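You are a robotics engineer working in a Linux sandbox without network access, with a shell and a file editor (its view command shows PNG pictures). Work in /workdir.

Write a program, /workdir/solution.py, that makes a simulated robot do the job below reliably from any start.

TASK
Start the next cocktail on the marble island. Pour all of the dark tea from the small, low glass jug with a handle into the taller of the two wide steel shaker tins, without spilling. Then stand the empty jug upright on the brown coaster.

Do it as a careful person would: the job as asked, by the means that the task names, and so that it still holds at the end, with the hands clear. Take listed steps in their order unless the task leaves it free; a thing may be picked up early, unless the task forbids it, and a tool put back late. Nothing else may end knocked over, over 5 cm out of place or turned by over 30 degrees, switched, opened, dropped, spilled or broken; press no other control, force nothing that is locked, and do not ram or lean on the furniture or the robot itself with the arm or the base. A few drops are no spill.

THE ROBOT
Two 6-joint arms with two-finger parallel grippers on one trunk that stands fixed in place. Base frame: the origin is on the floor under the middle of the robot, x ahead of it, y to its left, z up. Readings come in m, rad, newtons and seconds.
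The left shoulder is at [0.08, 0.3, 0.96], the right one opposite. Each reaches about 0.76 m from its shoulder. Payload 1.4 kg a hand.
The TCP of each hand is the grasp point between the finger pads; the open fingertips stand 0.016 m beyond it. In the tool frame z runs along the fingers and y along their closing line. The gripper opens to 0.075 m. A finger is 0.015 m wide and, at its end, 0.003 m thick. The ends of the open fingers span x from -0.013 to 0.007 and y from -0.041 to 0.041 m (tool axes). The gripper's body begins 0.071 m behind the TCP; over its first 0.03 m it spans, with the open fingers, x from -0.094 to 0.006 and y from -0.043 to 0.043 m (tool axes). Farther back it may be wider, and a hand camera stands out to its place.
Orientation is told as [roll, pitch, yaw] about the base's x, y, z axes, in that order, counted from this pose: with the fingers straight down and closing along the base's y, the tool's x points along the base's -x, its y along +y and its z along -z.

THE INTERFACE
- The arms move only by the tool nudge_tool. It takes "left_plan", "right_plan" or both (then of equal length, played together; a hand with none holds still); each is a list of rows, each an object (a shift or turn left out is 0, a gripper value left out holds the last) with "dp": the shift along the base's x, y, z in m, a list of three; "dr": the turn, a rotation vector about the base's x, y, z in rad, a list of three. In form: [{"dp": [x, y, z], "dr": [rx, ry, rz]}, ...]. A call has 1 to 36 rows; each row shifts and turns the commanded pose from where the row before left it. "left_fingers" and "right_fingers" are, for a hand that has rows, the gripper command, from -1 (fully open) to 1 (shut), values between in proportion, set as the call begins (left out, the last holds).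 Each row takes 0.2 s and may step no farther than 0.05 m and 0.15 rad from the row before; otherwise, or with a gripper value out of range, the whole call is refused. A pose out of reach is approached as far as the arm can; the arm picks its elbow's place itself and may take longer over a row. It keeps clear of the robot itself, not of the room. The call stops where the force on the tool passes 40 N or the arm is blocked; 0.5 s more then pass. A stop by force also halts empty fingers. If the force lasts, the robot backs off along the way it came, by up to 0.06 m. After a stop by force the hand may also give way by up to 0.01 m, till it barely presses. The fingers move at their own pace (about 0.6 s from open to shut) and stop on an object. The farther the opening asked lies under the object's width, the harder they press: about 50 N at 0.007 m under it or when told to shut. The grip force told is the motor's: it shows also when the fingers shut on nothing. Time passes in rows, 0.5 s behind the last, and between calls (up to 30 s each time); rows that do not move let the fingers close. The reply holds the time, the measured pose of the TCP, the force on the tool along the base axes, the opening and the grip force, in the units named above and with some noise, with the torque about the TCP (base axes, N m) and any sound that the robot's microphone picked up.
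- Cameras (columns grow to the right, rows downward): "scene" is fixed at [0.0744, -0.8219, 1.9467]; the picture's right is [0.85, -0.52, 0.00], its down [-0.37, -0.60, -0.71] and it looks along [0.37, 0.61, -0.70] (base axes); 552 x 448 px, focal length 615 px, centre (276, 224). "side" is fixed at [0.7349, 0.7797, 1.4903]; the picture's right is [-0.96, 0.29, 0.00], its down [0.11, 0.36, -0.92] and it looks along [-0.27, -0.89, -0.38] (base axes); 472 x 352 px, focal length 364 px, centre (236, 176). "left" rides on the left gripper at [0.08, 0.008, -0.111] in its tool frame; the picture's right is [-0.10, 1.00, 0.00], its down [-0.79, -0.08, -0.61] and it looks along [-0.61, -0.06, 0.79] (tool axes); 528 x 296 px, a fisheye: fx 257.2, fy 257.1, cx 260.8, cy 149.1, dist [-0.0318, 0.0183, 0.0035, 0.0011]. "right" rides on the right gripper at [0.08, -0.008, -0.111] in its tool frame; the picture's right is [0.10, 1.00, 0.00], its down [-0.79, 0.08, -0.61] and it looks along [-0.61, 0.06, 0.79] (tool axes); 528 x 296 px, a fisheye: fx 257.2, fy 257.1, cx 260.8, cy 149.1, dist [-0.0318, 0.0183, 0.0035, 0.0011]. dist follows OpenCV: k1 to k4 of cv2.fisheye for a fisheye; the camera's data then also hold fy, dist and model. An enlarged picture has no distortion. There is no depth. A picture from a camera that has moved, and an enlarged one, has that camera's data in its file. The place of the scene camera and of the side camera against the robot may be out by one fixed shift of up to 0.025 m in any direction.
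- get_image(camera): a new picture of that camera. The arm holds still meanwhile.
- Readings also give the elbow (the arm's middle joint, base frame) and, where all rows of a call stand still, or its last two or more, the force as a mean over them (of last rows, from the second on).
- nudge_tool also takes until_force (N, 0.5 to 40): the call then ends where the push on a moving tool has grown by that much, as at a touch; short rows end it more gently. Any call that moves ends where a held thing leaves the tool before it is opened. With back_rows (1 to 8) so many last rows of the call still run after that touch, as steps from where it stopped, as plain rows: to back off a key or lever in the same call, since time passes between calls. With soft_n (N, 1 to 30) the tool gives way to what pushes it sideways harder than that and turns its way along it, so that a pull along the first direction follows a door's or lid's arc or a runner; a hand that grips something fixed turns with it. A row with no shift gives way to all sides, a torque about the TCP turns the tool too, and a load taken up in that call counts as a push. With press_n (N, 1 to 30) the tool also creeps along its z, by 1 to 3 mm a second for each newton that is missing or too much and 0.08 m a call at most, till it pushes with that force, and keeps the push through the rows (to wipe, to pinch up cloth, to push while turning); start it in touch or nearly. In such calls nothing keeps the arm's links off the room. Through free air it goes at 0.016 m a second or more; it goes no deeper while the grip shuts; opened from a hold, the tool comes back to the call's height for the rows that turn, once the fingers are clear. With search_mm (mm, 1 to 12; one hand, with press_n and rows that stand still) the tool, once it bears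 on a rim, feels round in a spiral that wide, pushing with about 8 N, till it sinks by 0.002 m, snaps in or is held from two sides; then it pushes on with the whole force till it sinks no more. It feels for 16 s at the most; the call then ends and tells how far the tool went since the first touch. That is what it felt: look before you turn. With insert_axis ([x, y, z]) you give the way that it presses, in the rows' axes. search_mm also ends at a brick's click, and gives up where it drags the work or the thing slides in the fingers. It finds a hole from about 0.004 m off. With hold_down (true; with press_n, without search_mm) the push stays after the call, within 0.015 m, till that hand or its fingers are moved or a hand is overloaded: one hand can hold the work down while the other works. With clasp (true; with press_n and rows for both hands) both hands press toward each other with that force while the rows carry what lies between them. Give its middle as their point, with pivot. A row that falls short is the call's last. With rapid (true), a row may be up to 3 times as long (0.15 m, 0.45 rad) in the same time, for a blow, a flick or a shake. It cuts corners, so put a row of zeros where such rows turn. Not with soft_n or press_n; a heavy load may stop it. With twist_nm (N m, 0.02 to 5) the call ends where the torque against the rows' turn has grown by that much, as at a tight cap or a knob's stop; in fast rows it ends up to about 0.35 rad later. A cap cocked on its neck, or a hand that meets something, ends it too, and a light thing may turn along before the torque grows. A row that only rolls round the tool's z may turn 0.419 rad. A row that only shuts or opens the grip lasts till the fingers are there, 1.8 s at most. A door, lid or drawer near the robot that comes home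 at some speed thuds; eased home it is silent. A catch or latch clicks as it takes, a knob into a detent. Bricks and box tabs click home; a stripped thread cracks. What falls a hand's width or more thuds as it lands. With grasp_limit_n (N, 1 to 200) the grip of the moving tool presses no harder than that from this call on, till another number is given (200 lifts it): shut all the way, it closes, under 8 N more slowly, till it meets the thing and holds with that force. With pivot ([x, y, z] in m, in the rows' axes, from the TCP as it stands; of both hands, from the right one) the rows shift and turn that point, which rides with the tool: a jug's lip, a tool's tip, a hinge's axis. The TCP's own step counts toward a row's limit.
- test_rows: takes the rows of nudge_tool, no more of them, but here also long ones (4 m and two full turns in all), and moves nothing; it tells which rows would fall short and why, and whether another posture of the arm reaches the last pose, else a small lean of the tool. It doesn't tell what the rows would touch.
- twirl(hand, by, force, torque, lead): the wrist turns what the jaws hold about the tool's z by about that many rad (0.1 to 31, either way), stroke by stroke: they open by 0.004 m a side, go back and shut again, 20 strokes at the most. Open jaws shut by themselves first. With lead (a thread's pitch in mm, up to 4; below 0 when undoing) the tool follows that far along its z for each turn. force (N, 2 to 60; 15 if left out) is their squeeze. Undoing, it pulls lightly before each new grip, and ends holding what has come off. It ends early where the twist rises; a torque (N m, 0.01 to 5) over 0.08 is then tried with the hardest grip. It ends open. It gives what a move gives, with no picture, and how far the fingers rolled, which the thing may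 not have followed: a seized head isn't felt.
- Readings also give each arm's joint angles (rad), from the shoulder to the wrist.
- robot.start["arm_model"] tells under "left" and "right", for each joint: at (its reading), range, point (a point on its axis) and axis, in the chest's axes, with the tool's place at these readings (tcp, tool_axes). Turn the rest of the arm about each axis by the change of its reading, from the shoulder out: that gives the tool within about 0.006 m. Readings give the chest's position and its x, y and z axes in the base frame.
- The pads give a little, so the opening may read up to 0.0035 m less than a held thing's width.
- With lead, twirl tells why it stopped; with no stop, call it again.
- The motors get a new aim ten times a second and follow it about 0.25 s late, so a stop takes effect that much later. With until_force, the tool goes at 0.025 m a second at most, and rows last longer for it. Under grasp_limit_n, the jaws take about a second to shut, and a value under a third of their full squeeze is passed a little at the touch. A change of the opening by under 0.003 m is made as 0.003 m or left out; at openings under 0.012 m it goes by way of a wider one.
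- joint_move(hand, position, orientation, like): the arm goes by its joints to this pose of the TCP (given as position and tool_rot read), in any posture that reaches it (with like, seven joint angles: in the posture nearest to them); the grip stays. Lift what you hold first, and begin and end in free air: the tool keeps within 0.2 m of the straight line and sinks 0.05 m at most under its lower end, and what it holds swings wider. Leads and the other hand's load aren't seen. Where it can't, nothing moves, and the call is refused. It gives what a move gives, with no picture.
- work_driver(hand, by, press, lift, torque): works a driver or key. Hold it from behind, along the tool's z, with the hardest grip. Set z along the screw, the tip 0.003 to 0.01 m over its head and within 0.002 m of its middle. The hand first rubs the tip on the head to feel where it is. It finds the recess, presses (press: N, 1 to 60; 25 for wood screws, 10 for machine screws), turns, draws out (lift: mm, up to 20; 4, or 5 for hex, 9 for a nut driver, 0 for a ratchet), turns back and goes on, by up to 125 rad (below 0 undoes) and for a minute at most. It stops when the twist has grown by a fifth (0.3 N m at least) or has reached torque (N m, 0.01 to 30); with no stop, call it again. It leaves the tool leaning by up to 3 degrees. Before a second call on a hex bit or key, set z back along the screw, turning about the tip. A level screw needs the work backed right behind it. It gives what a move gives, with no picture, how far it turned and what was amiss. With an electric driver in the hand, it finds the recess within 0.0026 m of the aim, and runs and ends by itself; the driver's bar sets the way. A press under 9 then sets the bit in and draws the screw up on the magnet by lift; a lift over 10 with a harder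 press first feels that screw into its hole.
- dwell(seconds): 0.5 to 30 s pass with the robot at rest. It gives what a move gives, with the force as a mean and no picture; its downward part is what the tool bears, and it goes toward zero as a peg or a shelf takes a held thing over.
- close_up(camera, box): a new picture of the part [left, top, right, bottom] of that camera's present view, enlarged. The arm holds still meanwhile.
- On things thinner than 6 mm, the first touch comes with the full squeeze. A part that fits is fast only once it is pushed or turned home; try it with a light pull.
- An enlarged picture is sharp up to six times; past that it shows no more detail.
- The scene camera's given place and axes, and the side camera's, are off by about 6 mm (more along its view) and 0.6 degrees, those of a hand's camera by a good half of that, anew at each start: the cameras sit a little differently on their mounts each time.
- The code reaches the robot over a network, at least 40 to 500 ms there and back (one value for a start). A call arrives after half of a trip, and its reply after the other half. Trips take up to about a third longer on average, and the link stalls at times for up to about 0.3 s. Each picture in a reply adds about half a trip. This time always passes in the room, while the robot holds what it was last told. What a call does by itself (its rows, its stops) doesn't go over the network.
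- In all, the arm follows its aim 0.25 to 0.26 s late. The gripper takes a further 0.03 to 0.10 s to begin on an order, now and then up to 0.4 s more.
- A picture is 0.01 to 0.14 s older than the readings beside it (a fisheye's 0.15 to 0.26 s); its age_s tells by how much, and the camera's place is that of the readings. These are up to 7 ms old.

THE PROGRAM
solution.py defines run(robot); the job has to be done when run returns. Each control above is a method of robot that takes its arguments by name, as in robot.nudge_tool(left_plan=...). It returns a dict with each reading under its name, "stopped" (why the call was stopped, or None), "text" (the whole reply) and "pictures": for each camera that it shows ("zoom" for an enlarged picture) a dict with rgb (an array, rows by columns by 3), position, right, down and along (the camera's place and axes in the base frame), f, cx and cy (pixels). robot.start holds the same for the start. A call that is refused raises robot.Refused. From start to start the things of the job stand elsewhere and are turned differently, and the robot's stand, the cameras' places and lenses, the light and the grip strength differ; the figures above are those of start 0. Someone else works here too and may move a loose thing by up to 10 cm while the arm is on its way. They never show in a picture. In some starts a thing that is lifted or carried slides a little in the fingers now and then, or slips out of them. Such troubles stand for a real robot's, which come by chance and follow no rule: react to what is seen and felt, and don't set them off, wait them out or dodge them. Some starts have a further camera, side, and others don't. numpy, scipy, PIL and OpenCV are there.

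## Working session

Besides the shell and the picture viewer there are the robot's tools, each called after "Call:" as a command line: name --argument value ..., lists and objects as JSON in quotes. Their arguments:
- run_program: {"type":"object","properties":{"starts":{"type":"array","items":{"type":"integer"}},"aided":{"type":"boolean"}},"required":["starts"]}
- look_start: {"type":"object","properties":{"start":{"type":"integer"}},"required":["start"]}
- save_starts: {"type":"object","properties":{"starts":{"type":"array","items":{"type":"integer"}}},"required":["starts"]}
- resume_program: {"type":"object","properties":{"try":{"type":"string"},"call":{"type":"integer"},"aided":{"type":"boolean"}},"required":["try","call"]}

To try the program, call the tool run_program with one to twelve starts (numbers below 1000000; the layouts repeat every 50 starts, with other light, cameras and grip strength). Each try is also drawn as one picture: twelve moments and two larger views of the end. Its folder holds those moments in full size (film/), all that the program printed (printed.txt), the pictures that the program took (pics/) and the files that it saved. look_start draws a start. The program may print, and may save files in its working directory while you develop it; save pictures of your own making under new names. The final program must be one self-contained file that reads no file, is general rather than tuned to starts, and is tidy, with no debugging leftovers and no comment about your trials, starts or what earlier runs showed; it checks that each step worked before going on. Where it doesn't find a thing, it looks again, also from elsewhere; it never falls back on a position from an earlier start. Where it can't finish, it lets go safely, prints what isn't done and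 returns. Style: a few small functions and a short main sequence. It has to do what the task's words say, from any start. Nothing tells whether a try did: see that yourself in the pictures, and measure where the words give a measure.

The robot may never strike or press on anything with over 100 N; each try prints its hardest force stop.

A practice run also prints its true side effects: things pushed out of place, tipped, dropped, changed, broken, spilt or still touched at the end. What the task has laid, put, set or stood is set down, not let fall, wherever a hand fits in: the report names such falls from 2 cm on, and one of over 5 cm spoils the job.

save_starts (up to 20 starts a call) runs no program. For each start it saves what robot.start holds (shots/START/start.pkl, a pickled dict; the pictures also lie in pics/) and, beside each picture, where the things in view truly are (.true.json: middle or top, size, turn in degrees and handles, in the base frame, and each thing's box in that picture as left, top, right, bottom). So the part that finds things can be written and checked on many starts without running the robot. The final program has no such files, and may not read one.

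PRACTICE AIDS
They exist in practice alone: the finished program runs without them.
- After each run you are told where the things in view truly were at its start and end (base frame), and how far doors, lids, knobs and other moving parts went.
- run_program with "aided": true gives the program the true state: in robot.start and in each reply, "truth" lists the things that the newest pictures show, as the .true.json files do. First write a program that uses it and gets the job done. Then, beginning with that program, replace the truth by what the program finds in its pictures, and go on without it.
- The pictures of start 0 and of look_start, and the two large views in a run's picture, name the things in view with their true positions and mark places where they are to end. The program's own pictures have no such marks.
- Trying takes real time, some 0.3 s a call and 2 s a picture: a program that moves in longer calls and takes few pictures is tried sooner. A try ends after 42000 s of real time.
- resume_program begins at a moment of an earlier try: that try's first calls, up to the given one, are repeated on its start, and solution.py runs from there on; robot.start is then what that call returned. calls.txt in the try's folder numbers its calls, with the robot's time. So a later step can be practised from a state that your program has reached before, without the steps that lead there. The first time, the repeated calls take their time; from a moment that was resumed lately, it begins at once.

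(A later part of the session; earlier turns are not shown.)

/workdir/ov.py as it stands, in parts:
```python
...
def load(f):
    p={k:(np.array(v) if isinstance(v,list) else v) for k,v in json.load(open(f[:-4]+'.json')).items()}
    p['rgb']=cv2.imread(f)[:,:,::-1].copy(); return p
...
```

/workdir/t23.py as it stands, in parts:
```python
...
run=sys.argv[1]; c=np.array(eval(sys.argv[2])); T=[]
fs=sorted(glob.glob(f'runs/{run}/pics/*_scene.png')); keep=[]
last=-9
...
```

View /workdir/v/marks_121.png

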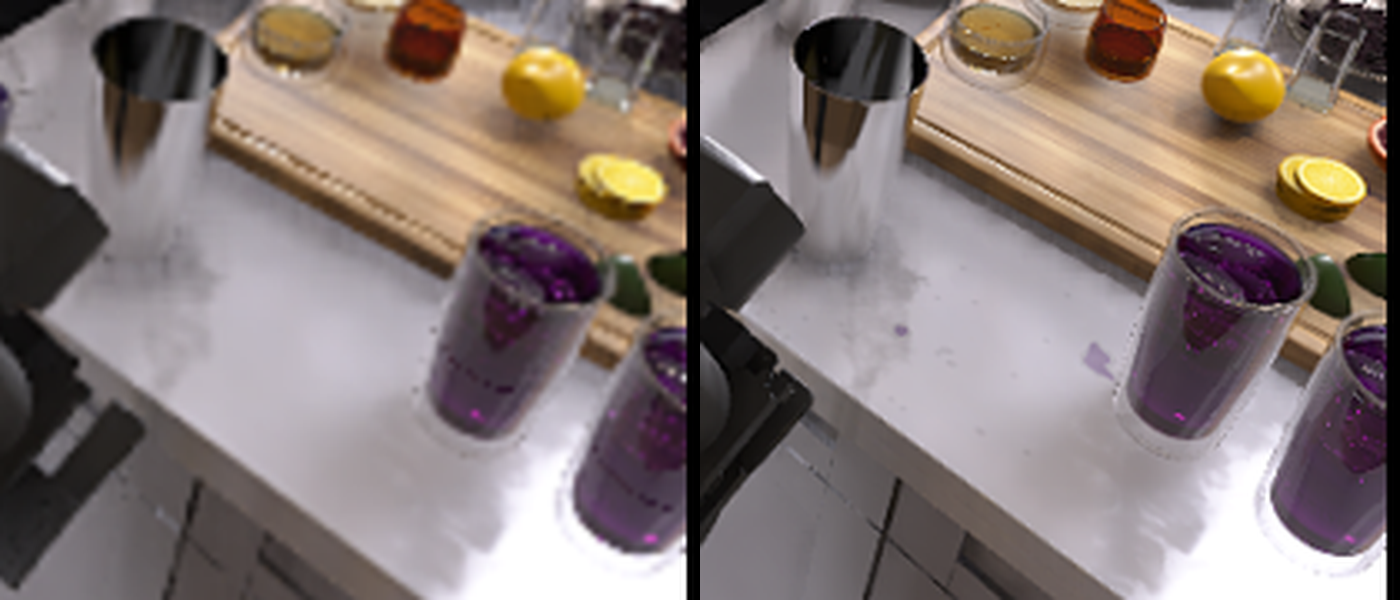

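```bash
cd /workdir && cat mk.sh && ls src
```

```text
#!/bin/bash
cd /workdir; if [ "$1" = final ]; then cat src/[a-e]_*.py > solution.py; else cat src/[a-e]_*.py harness.py > solution.py; fi; python -c "import solution" && wc -l solution.py
a_geom.py
b_fit.py
c_find.py
d_hand.py
e_job.py
```

```bash
cd /workdir && sed -n 1,330p solution.py
```

```text
"""Pour the tea from the glass jug into the tall shaker tin, then stand the jug on the coaster.

The jug is wider than the gripper opens, so the right hand holds it by its handle and tips it
sideways. The left hand pinches its wall to help raise it while it is full, and takes it to the
coaster if the right one does not reach. If the handle does not face the hand that needs it, the jug
is first turned on the counter.

Poses are 4x4 matrices in the base frame; a thing's origin is the middle of its foot, and the jug's
x axis points from the handle to the spout.
"""
from contextlib import suppress
from itertools import product
from typing import Callable, NamedTuple

import cv2
import numpy as np
from scipy.spatial.transform import Rotation

UP = np.array([0.0, 0.0, 1.0])
COUNTER_Z = 0.915
JUG_RIM, JUG_WALL, JUG_HEIGHT = 0.046, 0.041, 0.066
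TIN_RIM, TIN_HEIGHT = 0.0465, 0.175
COASTER_RADIUS, COASTER_HEIGHT = 0.0507, 0.006
SHOULDERS = {"left": np.array([0.06, 0.3, 0.96]), "right": np.array([0.06, -0.3, 0.96])}
CLEARANCE = 0.015
OPENING = 0.034


class Trouble(Exception):
    """A step did not work."""


# ---------------------------------------------------------------- poses

def frame(position=(0, 0, 0), rotvec=(0, 0, 0)):
    """Pose (or stack of poses) from a position and a rotation vector."""
    position, rotvec = np.broadcast_arrays(np.asarray(position, float), np.asarray(rotvec, float))
    stack = position.shape[:-1]
    pose = np.zeros(stack + (4, 4))
    pose[..., :3, :3] = Rotation.from_rotvec(rotvec.reshape(-1, 3).copy()).as_matrix().reshape(stack + (3, 3))
    pose[..., :3, 3], pose[..., 3, 3] = position, 1
    return pose


def level(angle):
    """Horizontal unit vector(s) at this angle from the x axis."""
    return np.stack([np.cos(angle), np.sin(angle), np.zeros_like(angle, float)], -1)


def upright(position, yaw=0.0):
    return frame(position, np.multiply.outer(yaw, UP))


def tool(position, heading, tilt):
    """Hand pose with the fingers raised by tilt from straight down, towards the heading."""
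    return upright(position, heading) @ frame(rotvec=(0, np.pi - tilt, 0))


def shifted(pose, by):
    return frame(by) @ pose


def turned(pose, rotvec, point):
    return frame(point, rotvec) @ frame(-point) @ pose


def apply(pose, points):
    return points @ pose[..., :3, :3].swapaxes(-1, -2) + pose[..., None, :3, 3]


def place_of(pose):
    return pose[..., :3, 3]


def angle_of(vector):
    return np.arctan2(vector[..., 1], vector[..., 0])


def yaw_of(pose):
    return angle_of(pose[..., :3, 0])


def wrap(angle):
    return (angle + np.pi) % (2 * np.pi) - np.pi


def apart(a, b):
    """Horizontal distance between two poses."""
    return np.linalg.norm((place_of(a) - place_of(b))[..., :2], axis=-1)


def bearing(hand, pose):
    """Direction in which the pose lies from this hand's shoulder."""
    return angle_of(place_of(pose) - hand.shoulder)


def stood_up(pose, point):
    """The pose made upright, with this point of it left in place."""
    erect = upright((0, 0, 0), yaw_of(pose))
    return shifted(erect, (apply(pose, point) - apply(erect, point))[0])


def drawn_back(pose, by, up=0.0):
    """The hand's pose moved back from where its fingers point, and up."""
    return shifted(pose, up * UP - by * level(angle_of(pose[..., :3, 2])))


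def drawn_in(hand, pose, by, up=0.0):
    """The pose moved towards this hand's shoulder, and up."""
    return shifted(pose, up * UP - by * level(bearing(hand, pose)))


def step_between(a, b):
    """Shift and turn (base axes) that lead from pose a to pose b."""
    turn = b[..., :3, :3] @ a[..., :3, :3].swapaxes(-1, -2)
    return place_of(b) - place_of(a), Rotation.from_matrix(turn).as_rotvec()


def along(waypoints, at):
    """Poses on the straight legs through the waypoints, at these fractional indices."""
    waypoints = np.asarray(waypoints)
    leg = np.minimum(np.asarray(at).astype(int), len(waypoints) - 2)
    shift, turn = step_between(waypoints[leg], waypoints[leg + 1])
    part = (at - leg)[:, None]
    poses = frame(rotvec=part * turn) @ waypoints[leg]
    poses[:, :3, 3] = place_of(waypoints[leg]) + part * shift
    return poses


# ---------------------------------------------------------------- reach and clearance

HAND_BALLS = np.array([
    [-0.003, 0, 0.0, 0.02], [-0.02, 0, -0.035, 0.035], [-0.02, 0, -0.075, 0.05], [-0.065, 0, -0.07, 0.05],
    [-0.044, 0, -0.125, 0.04], [-0.044, 0, -0.17, 0.05], [0.08, 0, -0.111, 0.018], [0.04, 0, -0.115, 0.012]])
JUG_POINTS = np.concatenate([radius * level(np.linspace(0, 2 * np.pi, 16, endpoint=False)) + height * UP
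                             for radius, height in ((JUG_WALL, 0), (JUG_WALL, 0.03), (JUG_RIM, JUG_HEIGHT))])


def arm_slack(hand, poses):
    """Reach to spare in m (0.1 m for each rad to a joint's end), and balls round the forearm."""
    upper, fore, link = 0.264, 0.2522, 0.0737
    wrist = place_of(poses) - 0.044 * poses[..., :3, 0] - 0.167 * poses[..., :3, 2] - hand.shoulder
    out = level(angle_of(wrist))
    across = np.cross(UP, out)
    fingers, camera_side = poses[..., :3, 2], poses[..., :3, 0]
    pitch = np.arctan2((fingers * out).sum(-1), fingers[..., 2]) % (2 * np.pi)
    sway = np.arcsin(np.clip((fingers * across).sum(-1), -1, 1))
    forward = (wrist * out).sum(-1) - 0.02 - link * np.sin(pitch)
    height = wrist[..., 2] - link * np.cos(pitch)
    span = np.hypot(forward, height)
    bend = np.arccos(np.clip((span ** 2 - upper ** 2 - fore ** 2) / (2 * upper * fore), -1, 1))
    lean = np.arctan2(forward, height) - np.arctan2(fore * np.sin(bend), upper + fore * np.cos(bend))
    unrolled = np.cos(pitch)[..., None] * out - np.sin(pitch)[..., None] * UP
    roll = np.arccos(np.clip((camera_side * unrolled).sum(-1), -1, 1))
    joints = np.minimum.reduce([1.536 - abs(pitch - lean - bend - 0.24), 1.536 - abs(sway), 2.059 - roll, 2.8 - bend])
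    slope = np.sin(lean + bend)[..., None] * out + np.cos(lean + bend)[..., None] * UP
    end = hand.shoulder + (0.02 + forward[..., None]) * out + height[..., None] * UP
    forearm = np.stack([end - back * slope for back in (0.0, 0.07, 0.14)], -2)
    return np.minimum(upper + fore - span, 0.1 * joints), forearm


def gap_to(posts, points, radii=0.0):
    """Least distance from balls to upright cylinders (x, y, radius, top)."""
    gap = np.full(points.shape[:-2], np.inf)
    for x, y, radius, top in posts:
        beside, above = np.hypot(points[..., 0] - x, points[..., 1] - y) - radius, points[..., 2] - top
        distance = np.hypot(np.maximum(beside, 0), np.maximum(above, 0)) + np.minimum(np.maximum(beside, above), 0)
        gap = np.minimum(gap, (distance - radii).min(-1))
    return gap


def margin(hand, poses, posts):
    """How safely the arm takes these poses, in m: below 0 it falls short or comes too near a post."""
    slack, forearm = arm_slack(hand, poses)
    gap = np.minimum(gap_to(posts, apply(poses, HAND_BALLS[:, :3]), HAND_BALLS[:, 3]), gap_to(posts, forearm, 0.04))
    return np.minimum(slack - 0.004, gap - CLEARANCE)


def room_between(hand, poses, helper, helper_poses):
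    """The margin between this hand and the helper's forearm, by the readings that the robot goes by."""
    forearm = arm_slack(helper, helper_poses)[1] - helper.offset
    balls = apply(poses, HAND_BALLS[:, :3]) - hand.offset
    gaps = np.linalg.norm(forearm[..., None, :] - balls[..., None, :, :], axis=-1) - HAND_BALLS[:, 3]
    return gaps.min((-1, -2)) - 0.095


def risk_of(margins):
    return np.exp(np.minimum(-margins / 0.008, 20))


def path_risk(hand, waypoints, posts):
    """The least margin on a path, for the arm and the jug if it is held, and how long the path runs tight."""
    poses = along(waypoints, np.linspace(0, len(waypoints) - 1, 12 * len(waypoints)))
    margins = margin(hand, poses[2:], posts)
    if hand.grip is not None:
        margins = np.minimum(margins, gap_to(posts, apply(poses[2:] @ np.linalg.inv(hand.grip), JUG_POINTS)) - 0.008)
    lengths = np.linalg.norm(np.diff(place_of(poses[1:]), axis=0), axis=1)
    return margins.min(), lengths @ (np.maximum(0.025 - margins, 0) + 0.003) ** 2


# ---------------------------------------------------------------- grips: the hand's pose in the jug's frame

def wall_grip(angle, side):
    """A pinch on the wall at this angle from the spout, with the fingers pointing along it to one side."""
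    return (upright((0, 0, 0), angle) @ frame((0.044, 0, 0.061), (0, 0.12, 0))
            @ tool((0, 0, 0), side * np.pi / 2, np.radians(60)))


GRIP_TILT = np.radians(52)
HANDLE_GRIP = tool((-0.062, 0, 0.029), 0.0, GRIP_TILT)
WALL_GRIPS = [wall_grip(angle, side) for angle in np.radians(np.r_[-135:-34:10, 35:136:10]) for side in (1, -1)]
HELPER_GRIPS = [wall_grip(angle, -1) for angle in np.radians([42, 34])]


def levelled(grip):
    """The grip as it is once the jug has swung back upright about the pinch."""
    return tool(place_of(grip), angle_of(grip[:3, 2]), GRIP_TILT)


def droop(grip):
    """How far the jug's foot hangs down for having swung about the pinch."""
    return -apply(levelled(grip) @ np.linalg.inv(grip), JUG_POINTS)[:, 2].min()


def has_slid(grip):
    """Whether the handle no longer lies well between the fingers."""
    shift, turn = step_between(HANDLE_GRIP, grip)
    return np.linalg.norm(shift) > 0.012 or np.linalg.norm(turn) > 0.35


def leaves_room(pinch):
    """Whether a gripper that pinches the wall so is out of the way of one on the handle."""
    return angle_of(pinch[:3, 2]) < np.radians(-45)


def way_in(hand, jugs, grip):
    """The hand's poses for taking the jug: looking at it, just clear of it, and gripping it."""
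    at = jugs @ grip
    far, near = ((0.05, 0.05), (0.03, 0.012)) if grip is HANDLE_GRIP else ((0.075, 0.052), (0.02, 0.042))
    return np.array([drawn_in(hand, drawn_back(at, *far), 0.025), drawn_back(at, *near), at])


def as_seen(hand, jug, grip):
    """The jug's pose with the sideways lean that it has in the readings of the hand which takes it so."""
    at = jug @ grip
    ahead = level(angle_of(at[:3, 2]))
    return turned(jug, (hand.lean @ ahead) * ahead, place_of(at))


def hold_margin(hand, jugs, grip, posts):
    return margin(hand, way_in(hand, jugs, grip), posts).min(0)


def hold_risk(hand, jugs, grip, posts):
    """The risk of taking the jug so; it is higher where that has failed before."""
    failures = sum((apart(jugs, jug) < 0.025) & (abs(wrap(yaw_of(jugs) - yaw_of(jug))) < 0.3)
                   for tried, jug in hand.failures if tried is grip)
    return risk_of(hold_margin(hand, jugs, grip, posts)) + 0.15 * failures


def lift_risks(hand, helper, jugs, posts):
    """The risk of taking the jug with both hands, for each of the helper's grips."""
    return hold_risk(hand, jugs, HANDLE_GRIP, posts) + np.array([
        hold_risk(helper, jugs, pinch, posts) + risk_of(room_between(hand, jugs @ HANDLE_GRIP, helper, jugs @ pinch))
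        + 0.05 * rank for rank, pinch in enumerate(HELPER_GRIPS)])


# ---------------------------------------------------------------- plans

NOSE_UP = np.array([0.0, -0.21, 0.0])    # carried like this, the jug goes farther than when it is level
TURNS = np.radians(np.arange(0, 360, 7.5))
POUR_TILTS = np.radians(np.arange(0, 121, 10.0))
LIP_HEIGHTS = np.array([0.108, 0.105, 0.097, 0.086, 0.074, 0.061, 0.047, 0.035, 0.025, 0.02, 0.019, 0.021, 0.025])
LIP_LEADS = np.array([0.0, 0.005, 0.009, 0.011, 0.011, 0.01, 0.008, 0.004, 0.0, 0.0, 0.0, 0.0, 0.0])


def pour_poses(hand, tin, headings, swings, short):
    """Jug poses that tip it to its right with the lip over the tin's middle.

    The heading and the lip's place on the rim (its swing towards the spout) each run from a first
    to a last value; short draws the lip towards the arm till the tea begins to flow. At first the
    lip leads the middle, so that drops which run down the jug's side fall into the tin too.
    """
    part = np.linspace(0, 1, len(POUR_TILTS))
    heading = headings[0] + part * (headings[1] - headings[0])
    lip_angle = swings[0] + part * (swings[1] - swings[0]) - np.pi / 2
    outward = level(heading + lip_angle)
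    pulled = np.interp(POUR_TILTS, np.radians([0, 20, 40]), [0.045 + short, short, 0])
    lip = (place_of(tin) + np.outer(TIN_HEIGHT + LIP_HEIGHTS, UP) + LIP_LEADS[:, None] * outward
           - np.outer(pulled, level(bearing(hand, tin))))
    tipped = frame(lip, POUR_TILTS[:, None] * np.cross(UP, outward))
    raised = frame(rotvec=np.outer(np.interp(POUR_TILTS, np.radians([10, 50]), [1, 0]), NOSE_UP))
    return tipped @ upright((0, 0, 0), heading) @ raised @ frame(-JUG_RIM * level(lip_angle) - JUG_HEIGHT * UP)


def as_read(hand, tin, poses):
    """What the hand has to read to be truly at these poses near the tin's mouth, given how its readings lean."""
    return turned(poses, hand.lean, place_of(tin) + TIN_HEIGHT * UP)


def plan_pour(hand, tin, posts):
    """The jug's poses for the pour that leaves the arm most to spare, and their margin."""
    headings = bearing(hand, tin) + np.radians([-45, -30, -20, -10, 0, 15])
    options = list(product(product(headings, headings), product(np.radians([-50, -35, -20]), np.radians([-20, -10, 0])),
                           (0.0, 0.015, 0.03)))
    jugs = np.array([pour_poses(hand, tin, *option) for option in options])
    margins = margin(hand, as_read(hand, tin, jugs @ hand.grip), posts)
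    strain = np.array([15 * short + 0.3 * abs(h[1] - h[0]) - 0.2 * s[0] for h, s, short in options])
    best = np.argmin(risk_of(margins).sum(-1) + strain)
    return jugs[best], margins[best].min()


def beside(hand, tin):
    """The jug's pose a little above the tin and to its left, from where the hand sees the tin's mouth."""
    radial = bearing(hand, tin)
    place = place_of(tin) + (TIN_HEIGHT + 0.04) * UP - 0.07 * level(radial) + 0.09 * level(radial + np.pi / 2)
    return upright(place, radial) @ frame(rotvec=NOSE_UP)


def overhead(hand, pose):
    """The jug's pose over this place, higher than the tin and within the arm's reach."""
    reach = min(np.linalg.norm((place_of(pose) - hand.shoulder)[:2]), 0.56)
    place = hand.shoulder + reach * level(bearing(hand, pose))
    return upright([*place[:2], COUNTER_Z + TIN_HEIGHT + 0.04], bearing(hand, pose)) @ frame(rotvec=NOSE_UP)


def free_poses(jug, tin, coaster):
    """The jug's own pose, and others near it in the strip between tin and coaster."""
    x, y, z = place_of(jug)
    nearest = min(x, place_of(coaster)[0] + 0.03)
```

```bash
cd /workdir && ls runs/051_start121 && cut -c1-150 runs/051_start121/calls.txt | sed -n 150,200p; ls runs/051_start121/pics | grep png | tail -n 40 | tr '\n' ' '
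```

```text
calls.txt
film
film.png
pics
printed.txt
solution.py
150 285.0 s nudge_tool
151 286.7 s nudge_tool
152 286.9 s close_up
153 290.8 s nudge_tool
154 292.7 s nudge_tool
155 294.9 s nudge_tool
156 299.5 s nudge_tool
157 302.0 s nudge_tool
158 302.2 s get_image
159 302.6 s close_up
160 304.8 s dwell
161 305.0 s close_up
162 306.1 s close_up
163 312.7 s nudge_tool
164 312.9 s get_image
165 313.3 s close_up
166 315.2 s dwell
167 315.4 s close_up
168 316.4 s close_up
169 320.9 s nudge_tool
170 322.1 s dwell
171 322.3 s close_up
172 323.3 s close_up
173 330.1 s nudge_tool
174 331.4 s dwell
175 331.6 s close_up
176 332.7 s close_up
177 337.9 s nudge_tool
178 339.1 s dwell
179 339.3 s close_up
180 340.3 s close_up
181 346.3 s nudge_tool
182 347.5 s dwell
183 347.8 s close_up
184 351.5 s dwell
185 356.6 s nudge_tool
186 358.7 s nudge_tool
187 361.0 s nudge_tool
188 362.2 s dwell
189 362.4 s close_up
190 365.0 s get_image
191 365.3 s close_up
192 366.1 s get_image
193 366.5 s close_up
194 371.1 s nudge_tool
195 374.0 s nudge_tool
196 375.2 s dwell
197 375.4 s close_up
198 376.1 s close_up
199 379.9 s nudge_tool
200 381.7 s nudge_tool
137_zoom.png 138_scene.png 139_zoom.png 140_scene.png 141_zoom.png 144_zoom.png 145_scene.png 146_zoom.png 149_zoom.png 157_zoom.png 160_zoom.png 164_zoom.png 165_scene.png 166_zoom.png 169_zoom.png 178_zoom.png 185_scene.png 186_zoom.png 188_zoom.png 189_zoom.png 191_scene.png 192_zoom.png 194_zoom.png 195_zoom.png 198_zoom.png 199_zoom.png 203_zoom.png 204_zoom.png 207_zoom.png 208_zoom.png 212_zoom.png 218_zoom.png 219_scene.png 220_zoom.png 221_side.png 222_zoom.png 226_zoom.png 227_zoom.png 241_zoom.png 242_zoom.png 
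```

```bash
cd /workdir && python - <<'E'
from PIL import Image, ImageDraw
d='runs/051_start121/pics/'
n=['189','194','195','198','199','203','204','207','208','212','218','220']
out=Image.new('RGB',(1800,1200))
for i,k in enumerate(n):
    im=Image.open(d+k+'_zoom.png').convert('RGB'); im.thumbnail((450,400)); ImageDraw.Draw(im).text((4,4),k,fill=(255,255,0))
    out.paste(im,(450*(i%4),400*(i//4)))
out.save('v/pour_121.png')
E
```

```text
(no output)
```

View /workdir/v/pour_121.png

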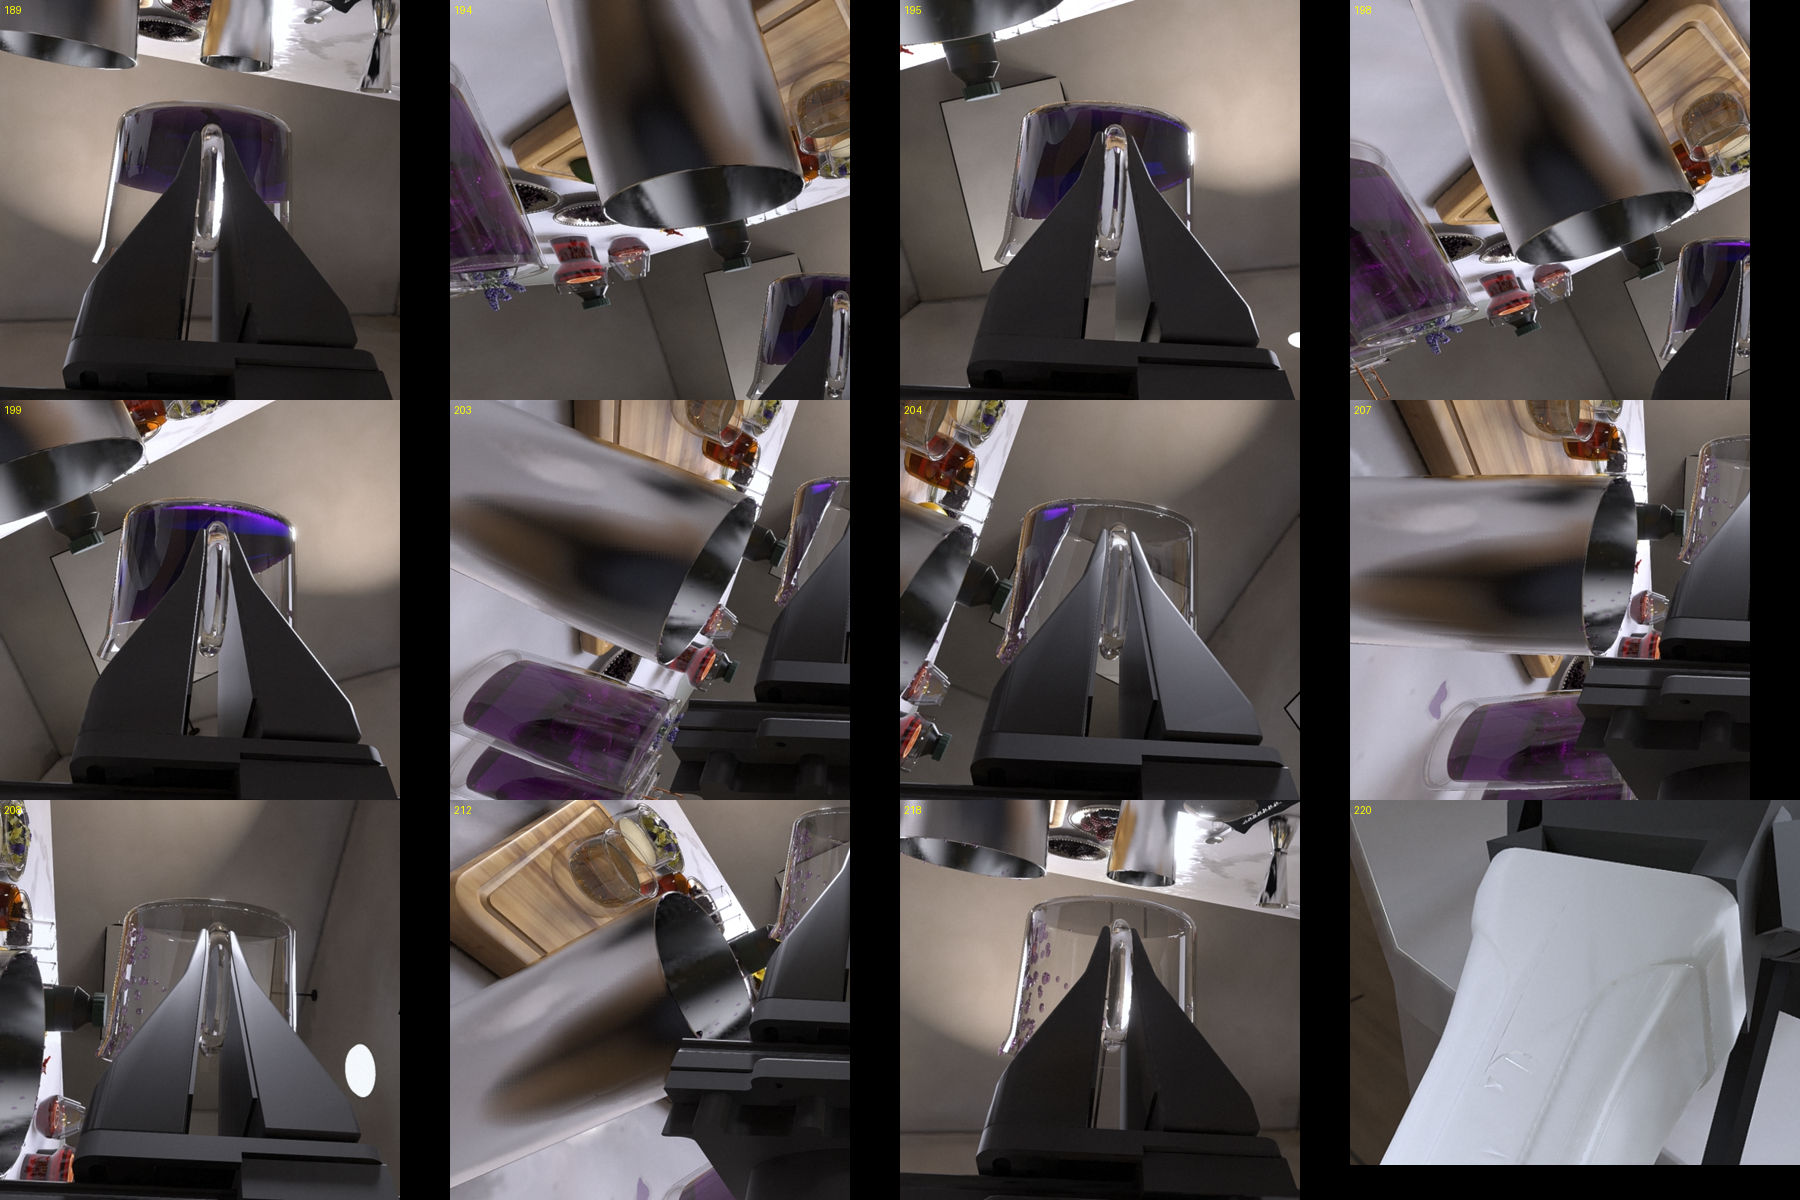

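```bash
cd /workdir && cat harness.py; sed -n '/^class Hand/,/^class Job/p' solution.py | head -n 330
```

```text
# ================= dev harness (not part of the final program)
import re, pickle, traceback, time
_run = run
def run(robot):
    TR={}; TEXT=[]; LOG=[]; ST={'t':0,'call':0,'job':None,'prev':{}}
    def say(*a): TEXT.append(f"{ST['call']:3d} {ST['t']:5.0f} "+' '.join(map(str,a)))
    def mm(v): return (np.asarray(v)*1000).round().astype(int).tolist()
    NAMES={'jug':'small glass jug','tall tin':'large shaker tin','coaster':'coaster'}
    def note(r):
        for t in r.get('truth') or []:
            n=t['name']
            if n in NAMES.values() and n in TR and np.linalg.norm(np.subtract(TR[n]['centre'],t['centre']))>0.012 and n!='small glass jug':
                say('MOVED',n,TR[n]['centre'],'->',t['centre'],TR[n]['yaw'],t['yaw']); print('moved:',n)
            if n=='small glass jug': ST['touched']=ST['job'] is not None and any(h.grip is not None for h in ST['job'].hands)
            TR[n]=t
        ST['t']=r.get('time_s',ST['t'])
    def tpose(kind):
        t=TR.get(NAMES[kind.name])
        if t is None: return None
        y=np.radians(t['yaw']); c=np.array(t['centre'])
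        return upright(c-0.0333*UP+0.01*level(y),y) if kind is JUG else upright([*c[:2],COUNTER_Z])
    class R:
        Refused=robot.Refused; start=robot.start
        def __getattr__(s,n):
            def f(**k):
                ST['call']+=1; r=getattr(robot,n)(**k); note(r)
                if n=='nudge_tool':
                    hs=[h for h in (ST['job'].hands if ST['job'] else []) if h.name+'_plan' in k and not (any(o.partner is h for o in ST['job'].hands) or h.grip is None and any(o.grip is not None for o in ST['job'].hands))]
                    for h in hs:
                        if h.grip is None: ST['path']=0
                        else:
                            rows=k[h.name+'_plan']; m=re.search(r'in row (\d+)',r['stopped'] or '')
                            ST['path']=ST.get('path',0)+sum(np.linalg.norm(w.get('dp',0)) for w in rows[:int(m[1]) if m else None])
                            if h.partner: say('  two',mm(ST['path']),'gaps',mm(r['right_finger_gap']),mm(r['left_finger_gap']),round(r['right_finger_force']),round(r['left_finger_force']))
                            if m or r[h.name+'_finger_gap']<0.002: say('  PATH',mm(ST['path']),'z',mm(r[h.name+'_position'][2]-0.944))
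                    if any(v==1 for a,v in k.items() if a.endswith('fingers')): ST['touched']=True
                    if r['stopped'] or 'out of reach' in r['text']: h=[a[:-5] for a in k if a.endswith('_plan')][0]; say('  STOP',h,(r['stopped'] or '')[:60],[l.split('(',1)[1][:90] for l in r['text'].split('\n') if 'reach' in l][:1],np.round(r[h+'_joint angles'],2).tolist())
                return r
            return f
    note(robot.start); G=globals(); _fit=G['fit']; LAST={}
    def fit2(picture,outlines,guess,spread,pivot):
        pose,q=_fit(picture,outlines,guess,spread,pivot)
        if not(spread is HELD and LAST and q<LAST['q']+0.005): LAST.update(pose=pose,q=q,picture=picture)
        return pose,q
    G['fit']=fit2
    def keep(**k):
        p={a:b for a,b in LAST['picture'].items() if a not in('edges','rgb')}; p['jpg']=cv2.imencode('.png',LAST['picture']['rgb'])[1]
        LOG.append(dict(k,z=p,fit=LAST['pose'],q=LAST['q'],truth={n:TR.get(n) for n in NAMES.values()},call=ST['call']))
    def wrap_method(cls,name,before=None,after=None):
        f=getattr(cls,name)
        def g(s,*a,**k):
            c=before(s,*a,**k) if before else None
            r=f(s,*a,**k)
            if after: after(s,c,r,*a,**k)
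            return r
        setattr(cls,name,g)
    def m_after(s,c,r,camera,kind,guess,spread,searching=False):
        r=r[0] if r[1] else None
        if not LAST: say('  measure',camera,kind.name,'out of view'); return
        P=LAST['pose']; T=tpose(kind); pt=kind.middle*UP; keep(camera=camera,kind=kind.name,guess=guess,spread=spread,ok=r is not None)
        say(f"  #{len(LOG)-1} {camera} {kind.name} s{spread[0]*1000:.0f} q{LAST['q']:.2f}",'' if r is not None else 'REJECT','-guess',mm((apply(P,pt)-apply(guess,pt))[0]),'-true',T is not None and mm((apply(P,pt)-apply(T,pt))[0]),f"yaw{np.degrees(wrap(yaw_of(P)-yaw_of(T))):.0f} tilt{np.degrees(np.arccos(P[2,2])):.0f}" if kind is JUG and T is not None else '')
    wrap_method(Sight,'measure',lambda *a,**k:LAST.clear(),m_after)
    def g_after(s,old,r,hand):
        if not LAST: return
        keep(camera=hand.name,kind='held',guess=hand.pose@np.linalg.inv(old),spread=HELD,ok=True); g=hand.grip; t=TR.get('small glass jug',{})
        rgb=s.picture['rgb'].astype(np.float32)+8; tint=np.log(rgb[...,2]/rgb[...,1]); pts=0.03*level(np.radians(np.r_[-130:-59:5,60:131:5]))+0.008*UP
        tea=np.median(sample(tint,*project(s.picture,apply(r[None],pts))))-np.median(tint)
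        say(f"  #{len(LOG)-1} grip q{LAST['q']:.2f}",mm(place_of(g)-place_of(HANDLE_GRIP)),'rot',np.degrees(step_between(HANDLE_GRIP,g)[1]).round().tolist(),'gap',hand.gap,'true tilt',t.get('tilt'),'z',t.get('foot_top_z',[0])[0],'p',mm(ST.get('path',0)),f'tea {tea:.2f}')
    wrap_method(Sight,'check_grip',lambda s,h:(LAST.clear(),h.grip)[1],g_after)
    for n in('survey','pour','land'): wrap_method(Job,n,lambda s,*a,n=n:(ST.update(job=s),say(n,*[getattr(x,'name',x) for x in a])))
    def twist(s,h):
        return ''
    wrap_method(Job,'grasp',lambda s,h,g:say('take',h.name,'H' if g is HANDLE_GRIP else 'W%.0f'%np.degrees(angle_of(place_of(g))),mm(hold_margin(h,s.sight.at[JUG],g,s.sight.posts(TIN))),'off',mm(h.offset)),lambda s,c,r,h,g:say('  miss',mm(place_of(r)-place_of(g)),mm(h.gap),round(h.squeeze),'roll',round(np.degrees(h.lean@level(angle_of(h.pose[:3,2])))),'tilt',TR['small glass jug'].get('tilt')))
    def sl_after(s,c,r,h,p):
        j=TR['small glass jug']; say('  slid',c,'->',j.get('yaw'),'wanted',round(np.degrees(yaw_of(p))),ST.pop('fol',[]))
    wrap_method(Job,'slide',lambda s,h,p:TR.get('small glass jug',{}).get('yaw'),sl_after)
    wrap_method(Sight,'follow',None,lambda s,c,r,h,p:ST.setdefault('fol',[]).append((round(np.degrees(yaw_of(r))),round(TR['small glass jug']['yaw']))))
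    wrap_method(Job,'put',lambda s,h,p:say('put',h.name,mm(place_of(p)),round(np.degrees(yaw_of(p)))),lambda s,c,r,h,p:say('  put off by',mm(place_of(s.sight.at[JUG])-place_of(p))))
    def mv_after(s,c,r,*w,**k):
        if ST.get('td') is not None: ST['td'].append(mm(s.pose[2,3]-c[2,3]))
        if k.get('speed') in (0.04,0.06) and 'turn_speed' in k and s.grip is not None: ST['lag']=mm(place_of(s.pose)-place_of(w[-1])); ST['stage']=apply(np.linalg.inv(as_read(s,ST['job'].sight.at[TIN],np.eye(4)))@w[-1]@np.linalg.inv(s.grip),np.array([-0.01,0,0.0335]))[0]-place_of(ST['job'].sight.at[TIN])-TIN_HEIGHT*UP
    def tr_after(s,c,r,hand,kind,spread,point):
        if ST.get('stage') is not None and 'truth' in robot.start:
            j=TR['small glass jug']; say('   stage',j['tilt'],mm(np.subtract(j['centre'],TR['large shaker tin']['centre'])-0.0875*UP-ST.pop('stage')),'lag',ST['lag'])
    wrap_method(Sight,'track',None,tr_after)
    wrap_method(Hand,'move',lambda s,*a,**k:s.pose,mv_after)
    wrap_method(Hand,'touch_down',lambda s:ST.update(td=[]),lambda s,c,r:(say('  down',ST['td']),ST.update(td=None)))
    def lf_after(s,c,r,h,hp):
        R().get_image(camera=h.name); j=TR['small glass jug']; say('  lifted',j['centre'],j['tilt'])
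    wrap_method(Job,'lift',None,lf_after)
    wrap_method(Hand,'open_to',None,lambda s,c,r,*a,**k:ST.setdefault('gaps',[]).append((mm(s.gap),round(s.squeeze))))
    wrap_method(Hand,'shut',lambda s:ST.update(gaps=[]),lambda s,c,r:len(ST['gaps'])>3 and say('  shut',ST['gaps']))
    wrap_method(Sight,'is_hidden',None,lambda s,c,r,cam,k:r and say('  hidden',cam))
    _pp=G['plan_pour']
    def pp(h,tin,posts):
        r=_pp(h,tin,posts); say('  pourplan',mm(r[1]),'lean',np.degrees(h.lean[:2]).round().tolist(),'short',mm(apart(r[0][2]@frame((0,0,JUG_HEIGHT)),r[0][4]@frame((0,0,JUG_HEIGHT))))); return r
    G['plan_pour']=pp
    _print=print
    def print2(*a): say('PRINT',*a); _print(*a)
    G['print']=print2
    try: _run(R())
    except Exception: say(traceback.format_exc()); _print(traceback.format_exc()[-600:])
    finally:
        j,c=tpose(JUG),tpose(COASTER)
        if j is not None: say('final',mm(place_of(j)-place_of(c)))
        pickle.dump(LOG,open('log.pkl','wb')); open('text.txt','w').write('\n'.join(TEXT)+'\n')
class Hand:
    """One arm: its last readings, and smooth moves through waypoints."""

    def __init__(self, robot, name):
        self.robot, self.name = robot, name
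        self.offset = np.zeros(3)   # added to the readings, as the hand's camera has shown them to be out
        self.lean = np.zeros(3)     # the turn by which upright things seem to lean in that camera
        self.grip = None            # the hand's pose in the frame of the jug that it holds
        self.at_jug = False         # whether the fingers are so near the jug that they must rise to leave it
        self.failures = []          # grips that did not work, each with the jug's pose
        self.partner = None         # the other hand, while it holds the jug too and follows this one
        self.read(robot.start)
        self.first_pose = self.aim = self.pose

    @property
    def shoulder(self):
        return SHOULDERS[self.name] + self.offset

    @property
    def rest(self):
        return tool(self.shoulder + (0.19, 0, 0.06), 0.0, np.radians(25))

    @property
    def lookout(self):
        inward = -np.sign(self.shoulder[1]) * np.radians(25)
        return tool(self.shoulder + 0.37 * level(inward) + 0.155 * UP, inward, np.radians(40))

    def relocate(self, by):
        self.offset, self.pose, self.aim = self.offset + by, shifted(self.pose, by), shifted(self.aim, by)

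    def read(self, reply):
        turn = Rotation.from_euler("xyz", reply[f"{self.name}_tool_rot"]).as_rotvec()
        self.pose = frame(reply[f"{self.name}_position"] + self.offset, turn) @ tool((0, 0, 0), 0.0, 0.0)
        self.gap, self.squeeze = reply[f"{self.name}_finger_gap"], reply[f"{self.name}_finger_force"]
        if self.grip is not None and self.gap < 0.002:
            self.grip, self.aim = None, self.pose
            raise Trouble(f"the jug slipped out of the {self.name} hand")

    def wait(self, seconds=0.5):
        self.read(self.robot.dwell(seconds=seconds))

    def send(self, rows, **options):
        reply = self.robot.nudge_tool(**{f"{self.name}_plan": rows}, **options)
        try:
            self.read(reply)
        finally:
            if self.partner:
                self.partner.read(reply)
        if reply["stopped"] or "out of reach" in reply["text"]:
            self.aim = self.pose
            return False
        return True

    def move(self, *waypoints, speed=0.15, turn_speed=0.6, correct=1.0):
        """Ease through the waypoints; correct is how much of the arm's present lag is made up."""
        waypoints = np.array([along([self.aim, self.pose], np.array([correct]))[0], *waypoints])
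        shift, turn = (np.linalg.norm(step, axis=1) for step in step_between(waypoints[:-1], waypoints[1:]))
        clock = np.cumsum([0, *np.maximum(shift / speed, turn / turn_speed) + 1e-6])
        pieces = int(np.ceil(clock[-1] / 5.8))
        count = int(np.ceil(1.1 * clock[-1] / pieces / 0.2)) + 2
        pace = np.minimum(np.minimum(np.arange(count), np.arange(count)[::-1]) + 1, 3.0)
        part = np.cumsum([0, *pace]) / pace.sum()
        for piece in range(pieces):
            poses = along(waypoints, np.interp((piece + part) / pieces * clock[-1], clock, np.arange(len(clock))))
            self.aim = poses[-1]
            follow = {}
            if self.partner:
                follow[f"{self.partner.name}_plan"] = rows_of(poses @ np.linalg.inv(self.pose) @ self.partner.pose)
            if not self.send(rows_of(poses), **follow):
                return False
        return True

    def miss(self, goal):
        return np.linalg.norm(place_of(goal) - place_of(self.pose))

    def settle(self, goal, tolerance=0.003):
        """Move to the goal, and again while the soft joints leave the hand beside it."""
        self.move(goal, speed=0.05)
        for _ in range(2):
            if self.miss(goal) > tolerance:
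                self.move(goal, speed=0.05, correct=0.7)

    def open_to(self, gap, force=200):
        self.send([{}] * 5, grasp_limit_n=force, **{f"{self.name}_fingers": 1 - 2 * gap / 0.075})

    def shut(self):
        """Let the fingers find the thing slowly, then take it anew with full force; whether they hold it."""
        self.open_to(0, force=5)
        for _ in range(3):
            self.open_to(0.015)
            self.open_to(0)
            if self.squeeze > 42:
                break
        return self.gap > 0.002 and self.squeeze > 25

    def let_go(self, gap=OPENING, back=0.015):
        """Open the fingers gently and raise them clear of the jug; an arm that is stretched draws in as well."""
        self.grip = None
        if self.squeeze > 10:
            self.open_to(0, force=3)
        self.open_to(gap)
        goal = drawn_back(self.pose, back, 0.048)
        for _ in range(6):
            if not self.move(goal, speed=0.05):
                self.move(drawn_in(self, self.pose, 0.008), speed=0.05)
                goal = drawn_in(self, goal, 0.012)
            elif goal[2, 3] - self.pose[2, 3] < 0.014:
                self.at_jug = False
                return
        raise Trouble(f"the {self.name} hand did not get clear of the jug")

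    def travel(self, goal, posts):
        """Go to the goal by the one of a few routes that keeps best clear of the posts."""
        routes = [[goal]] + [[drawn_in(self, self.pose, first), drawn_in(self, goal, last), goal]
                             for first, last in product((0, 0.05, 0.1, 0.17), repeat=2)]
        least, tightness = np.array([path_risk(self, [self.pose, *route], posts) for route in routes]).T
        best = np.argmin(tightness)
        if least[best] < -CLEARANCE:
            raise Trouble(f"the {self.name} arm has no clear way")
        self.move(*routes[best], speed=0.15 if self.grip is None else 0.09)
        if self.miss(goal) > 0.04:
            raise Trouble(f"the {self.name} arm did not get where it was sent")

    def sink(self, depth):
        """Aim lower by this much; returns how far the hand really went."""
        height = self.pose[2, 3]
        self.move(shifted(self.aim, -depth * UP), speed=0.03, correct=0)
        return height - self.pose[2, 3]

    def lower_along(self, poses):
        """Go down through the poses, going on after any stop, and bear down lightly at the last."""
        for goal in poses:
            for _ in range(3):
                if self.move(goal, speed=0.05):
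                    break
        self.sink(0.02)

    def touch_down(self):
        """Lower the held jug till the hand no longer follows, let it swing level, and ease the push."""
        self.sink(0.015)
        if not any(self.sink(0.009) < 0.003 for _ in range(9)):
            raise Trouble("the jug met nothing to stand on")
        if droop(self.grip) > 0.008:
            self.open_to(0, force=3)
            self.sink(droop(self.grip) - 0.005)
        self.move(self.pose, correct=0.4)


# ---------------------------------------------------------------- the job

MOUTH = TIN_HEIGHT * UP
REBOUND = 0.008     # how far the soft arm stretches out as it is relieved of the jug


class Job:
```

```bash
cd /workdir && cat > marks.py <<'E'
import sys,glob,json,cv2,numpy as np
dirs=sys.argv[2:]
tiles=[]
for d in dirs:
    f=sorted(glob.glob(d+'/film/*.png'))
    cam=json.load(open(sorted(glob.glob(d+'/pics/*_scene.json'))[0]))
    im=cv2.imread(f[-1]); 
    sc=cv2.imread(sorted(glob.glob(d+'/pics/*_scene.png'))[0])
    H,W=sc.shape[:2]; k=min(640/W,400/H); ox,oy=(640-W*k)/2,(400-H*k)/2
    xs,ys=np.meshgrid(np.linspace(0.75,0.40,250),np.linspace(0.2,-0.5,500),indexing='ij')
    P=np.stack([xs,ys,np.full_like(xs,0.915)],-1)-np.array(cam['position'])
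    z=P@np.array(cam['along']); u=cam['f']*(P@np.array(cam['right']))/z+cam['cx']; v=cam['f']*(P@np.array(cam['down']))/z+cam['cy']
    pair=[]
    for p in (f[0],f[-1]):
        t=cv2.remap(cv2.imread(p),(u*k+ox).astype('f4'),(v*k+oy).astype('f4'),cv2.INTER_CUBIC)
        cv2.putText(t,d.split('start')[1],(4,18),0,0.6,(0,255,255),2); pair.append(t)
    tiles.append(np.hstack(pair))
while len(tiles)%2: tiles.append(0*tiles[0])
cv2.imwrite(sys.argv[1],np.vstack([np.hstack(tiles[i:i+2]) for i in range(0,len(tiles),2)]))
E
python marks.py v/marks_all.png runs/049_start4* runs/051_*
```

```text
(no output)
```

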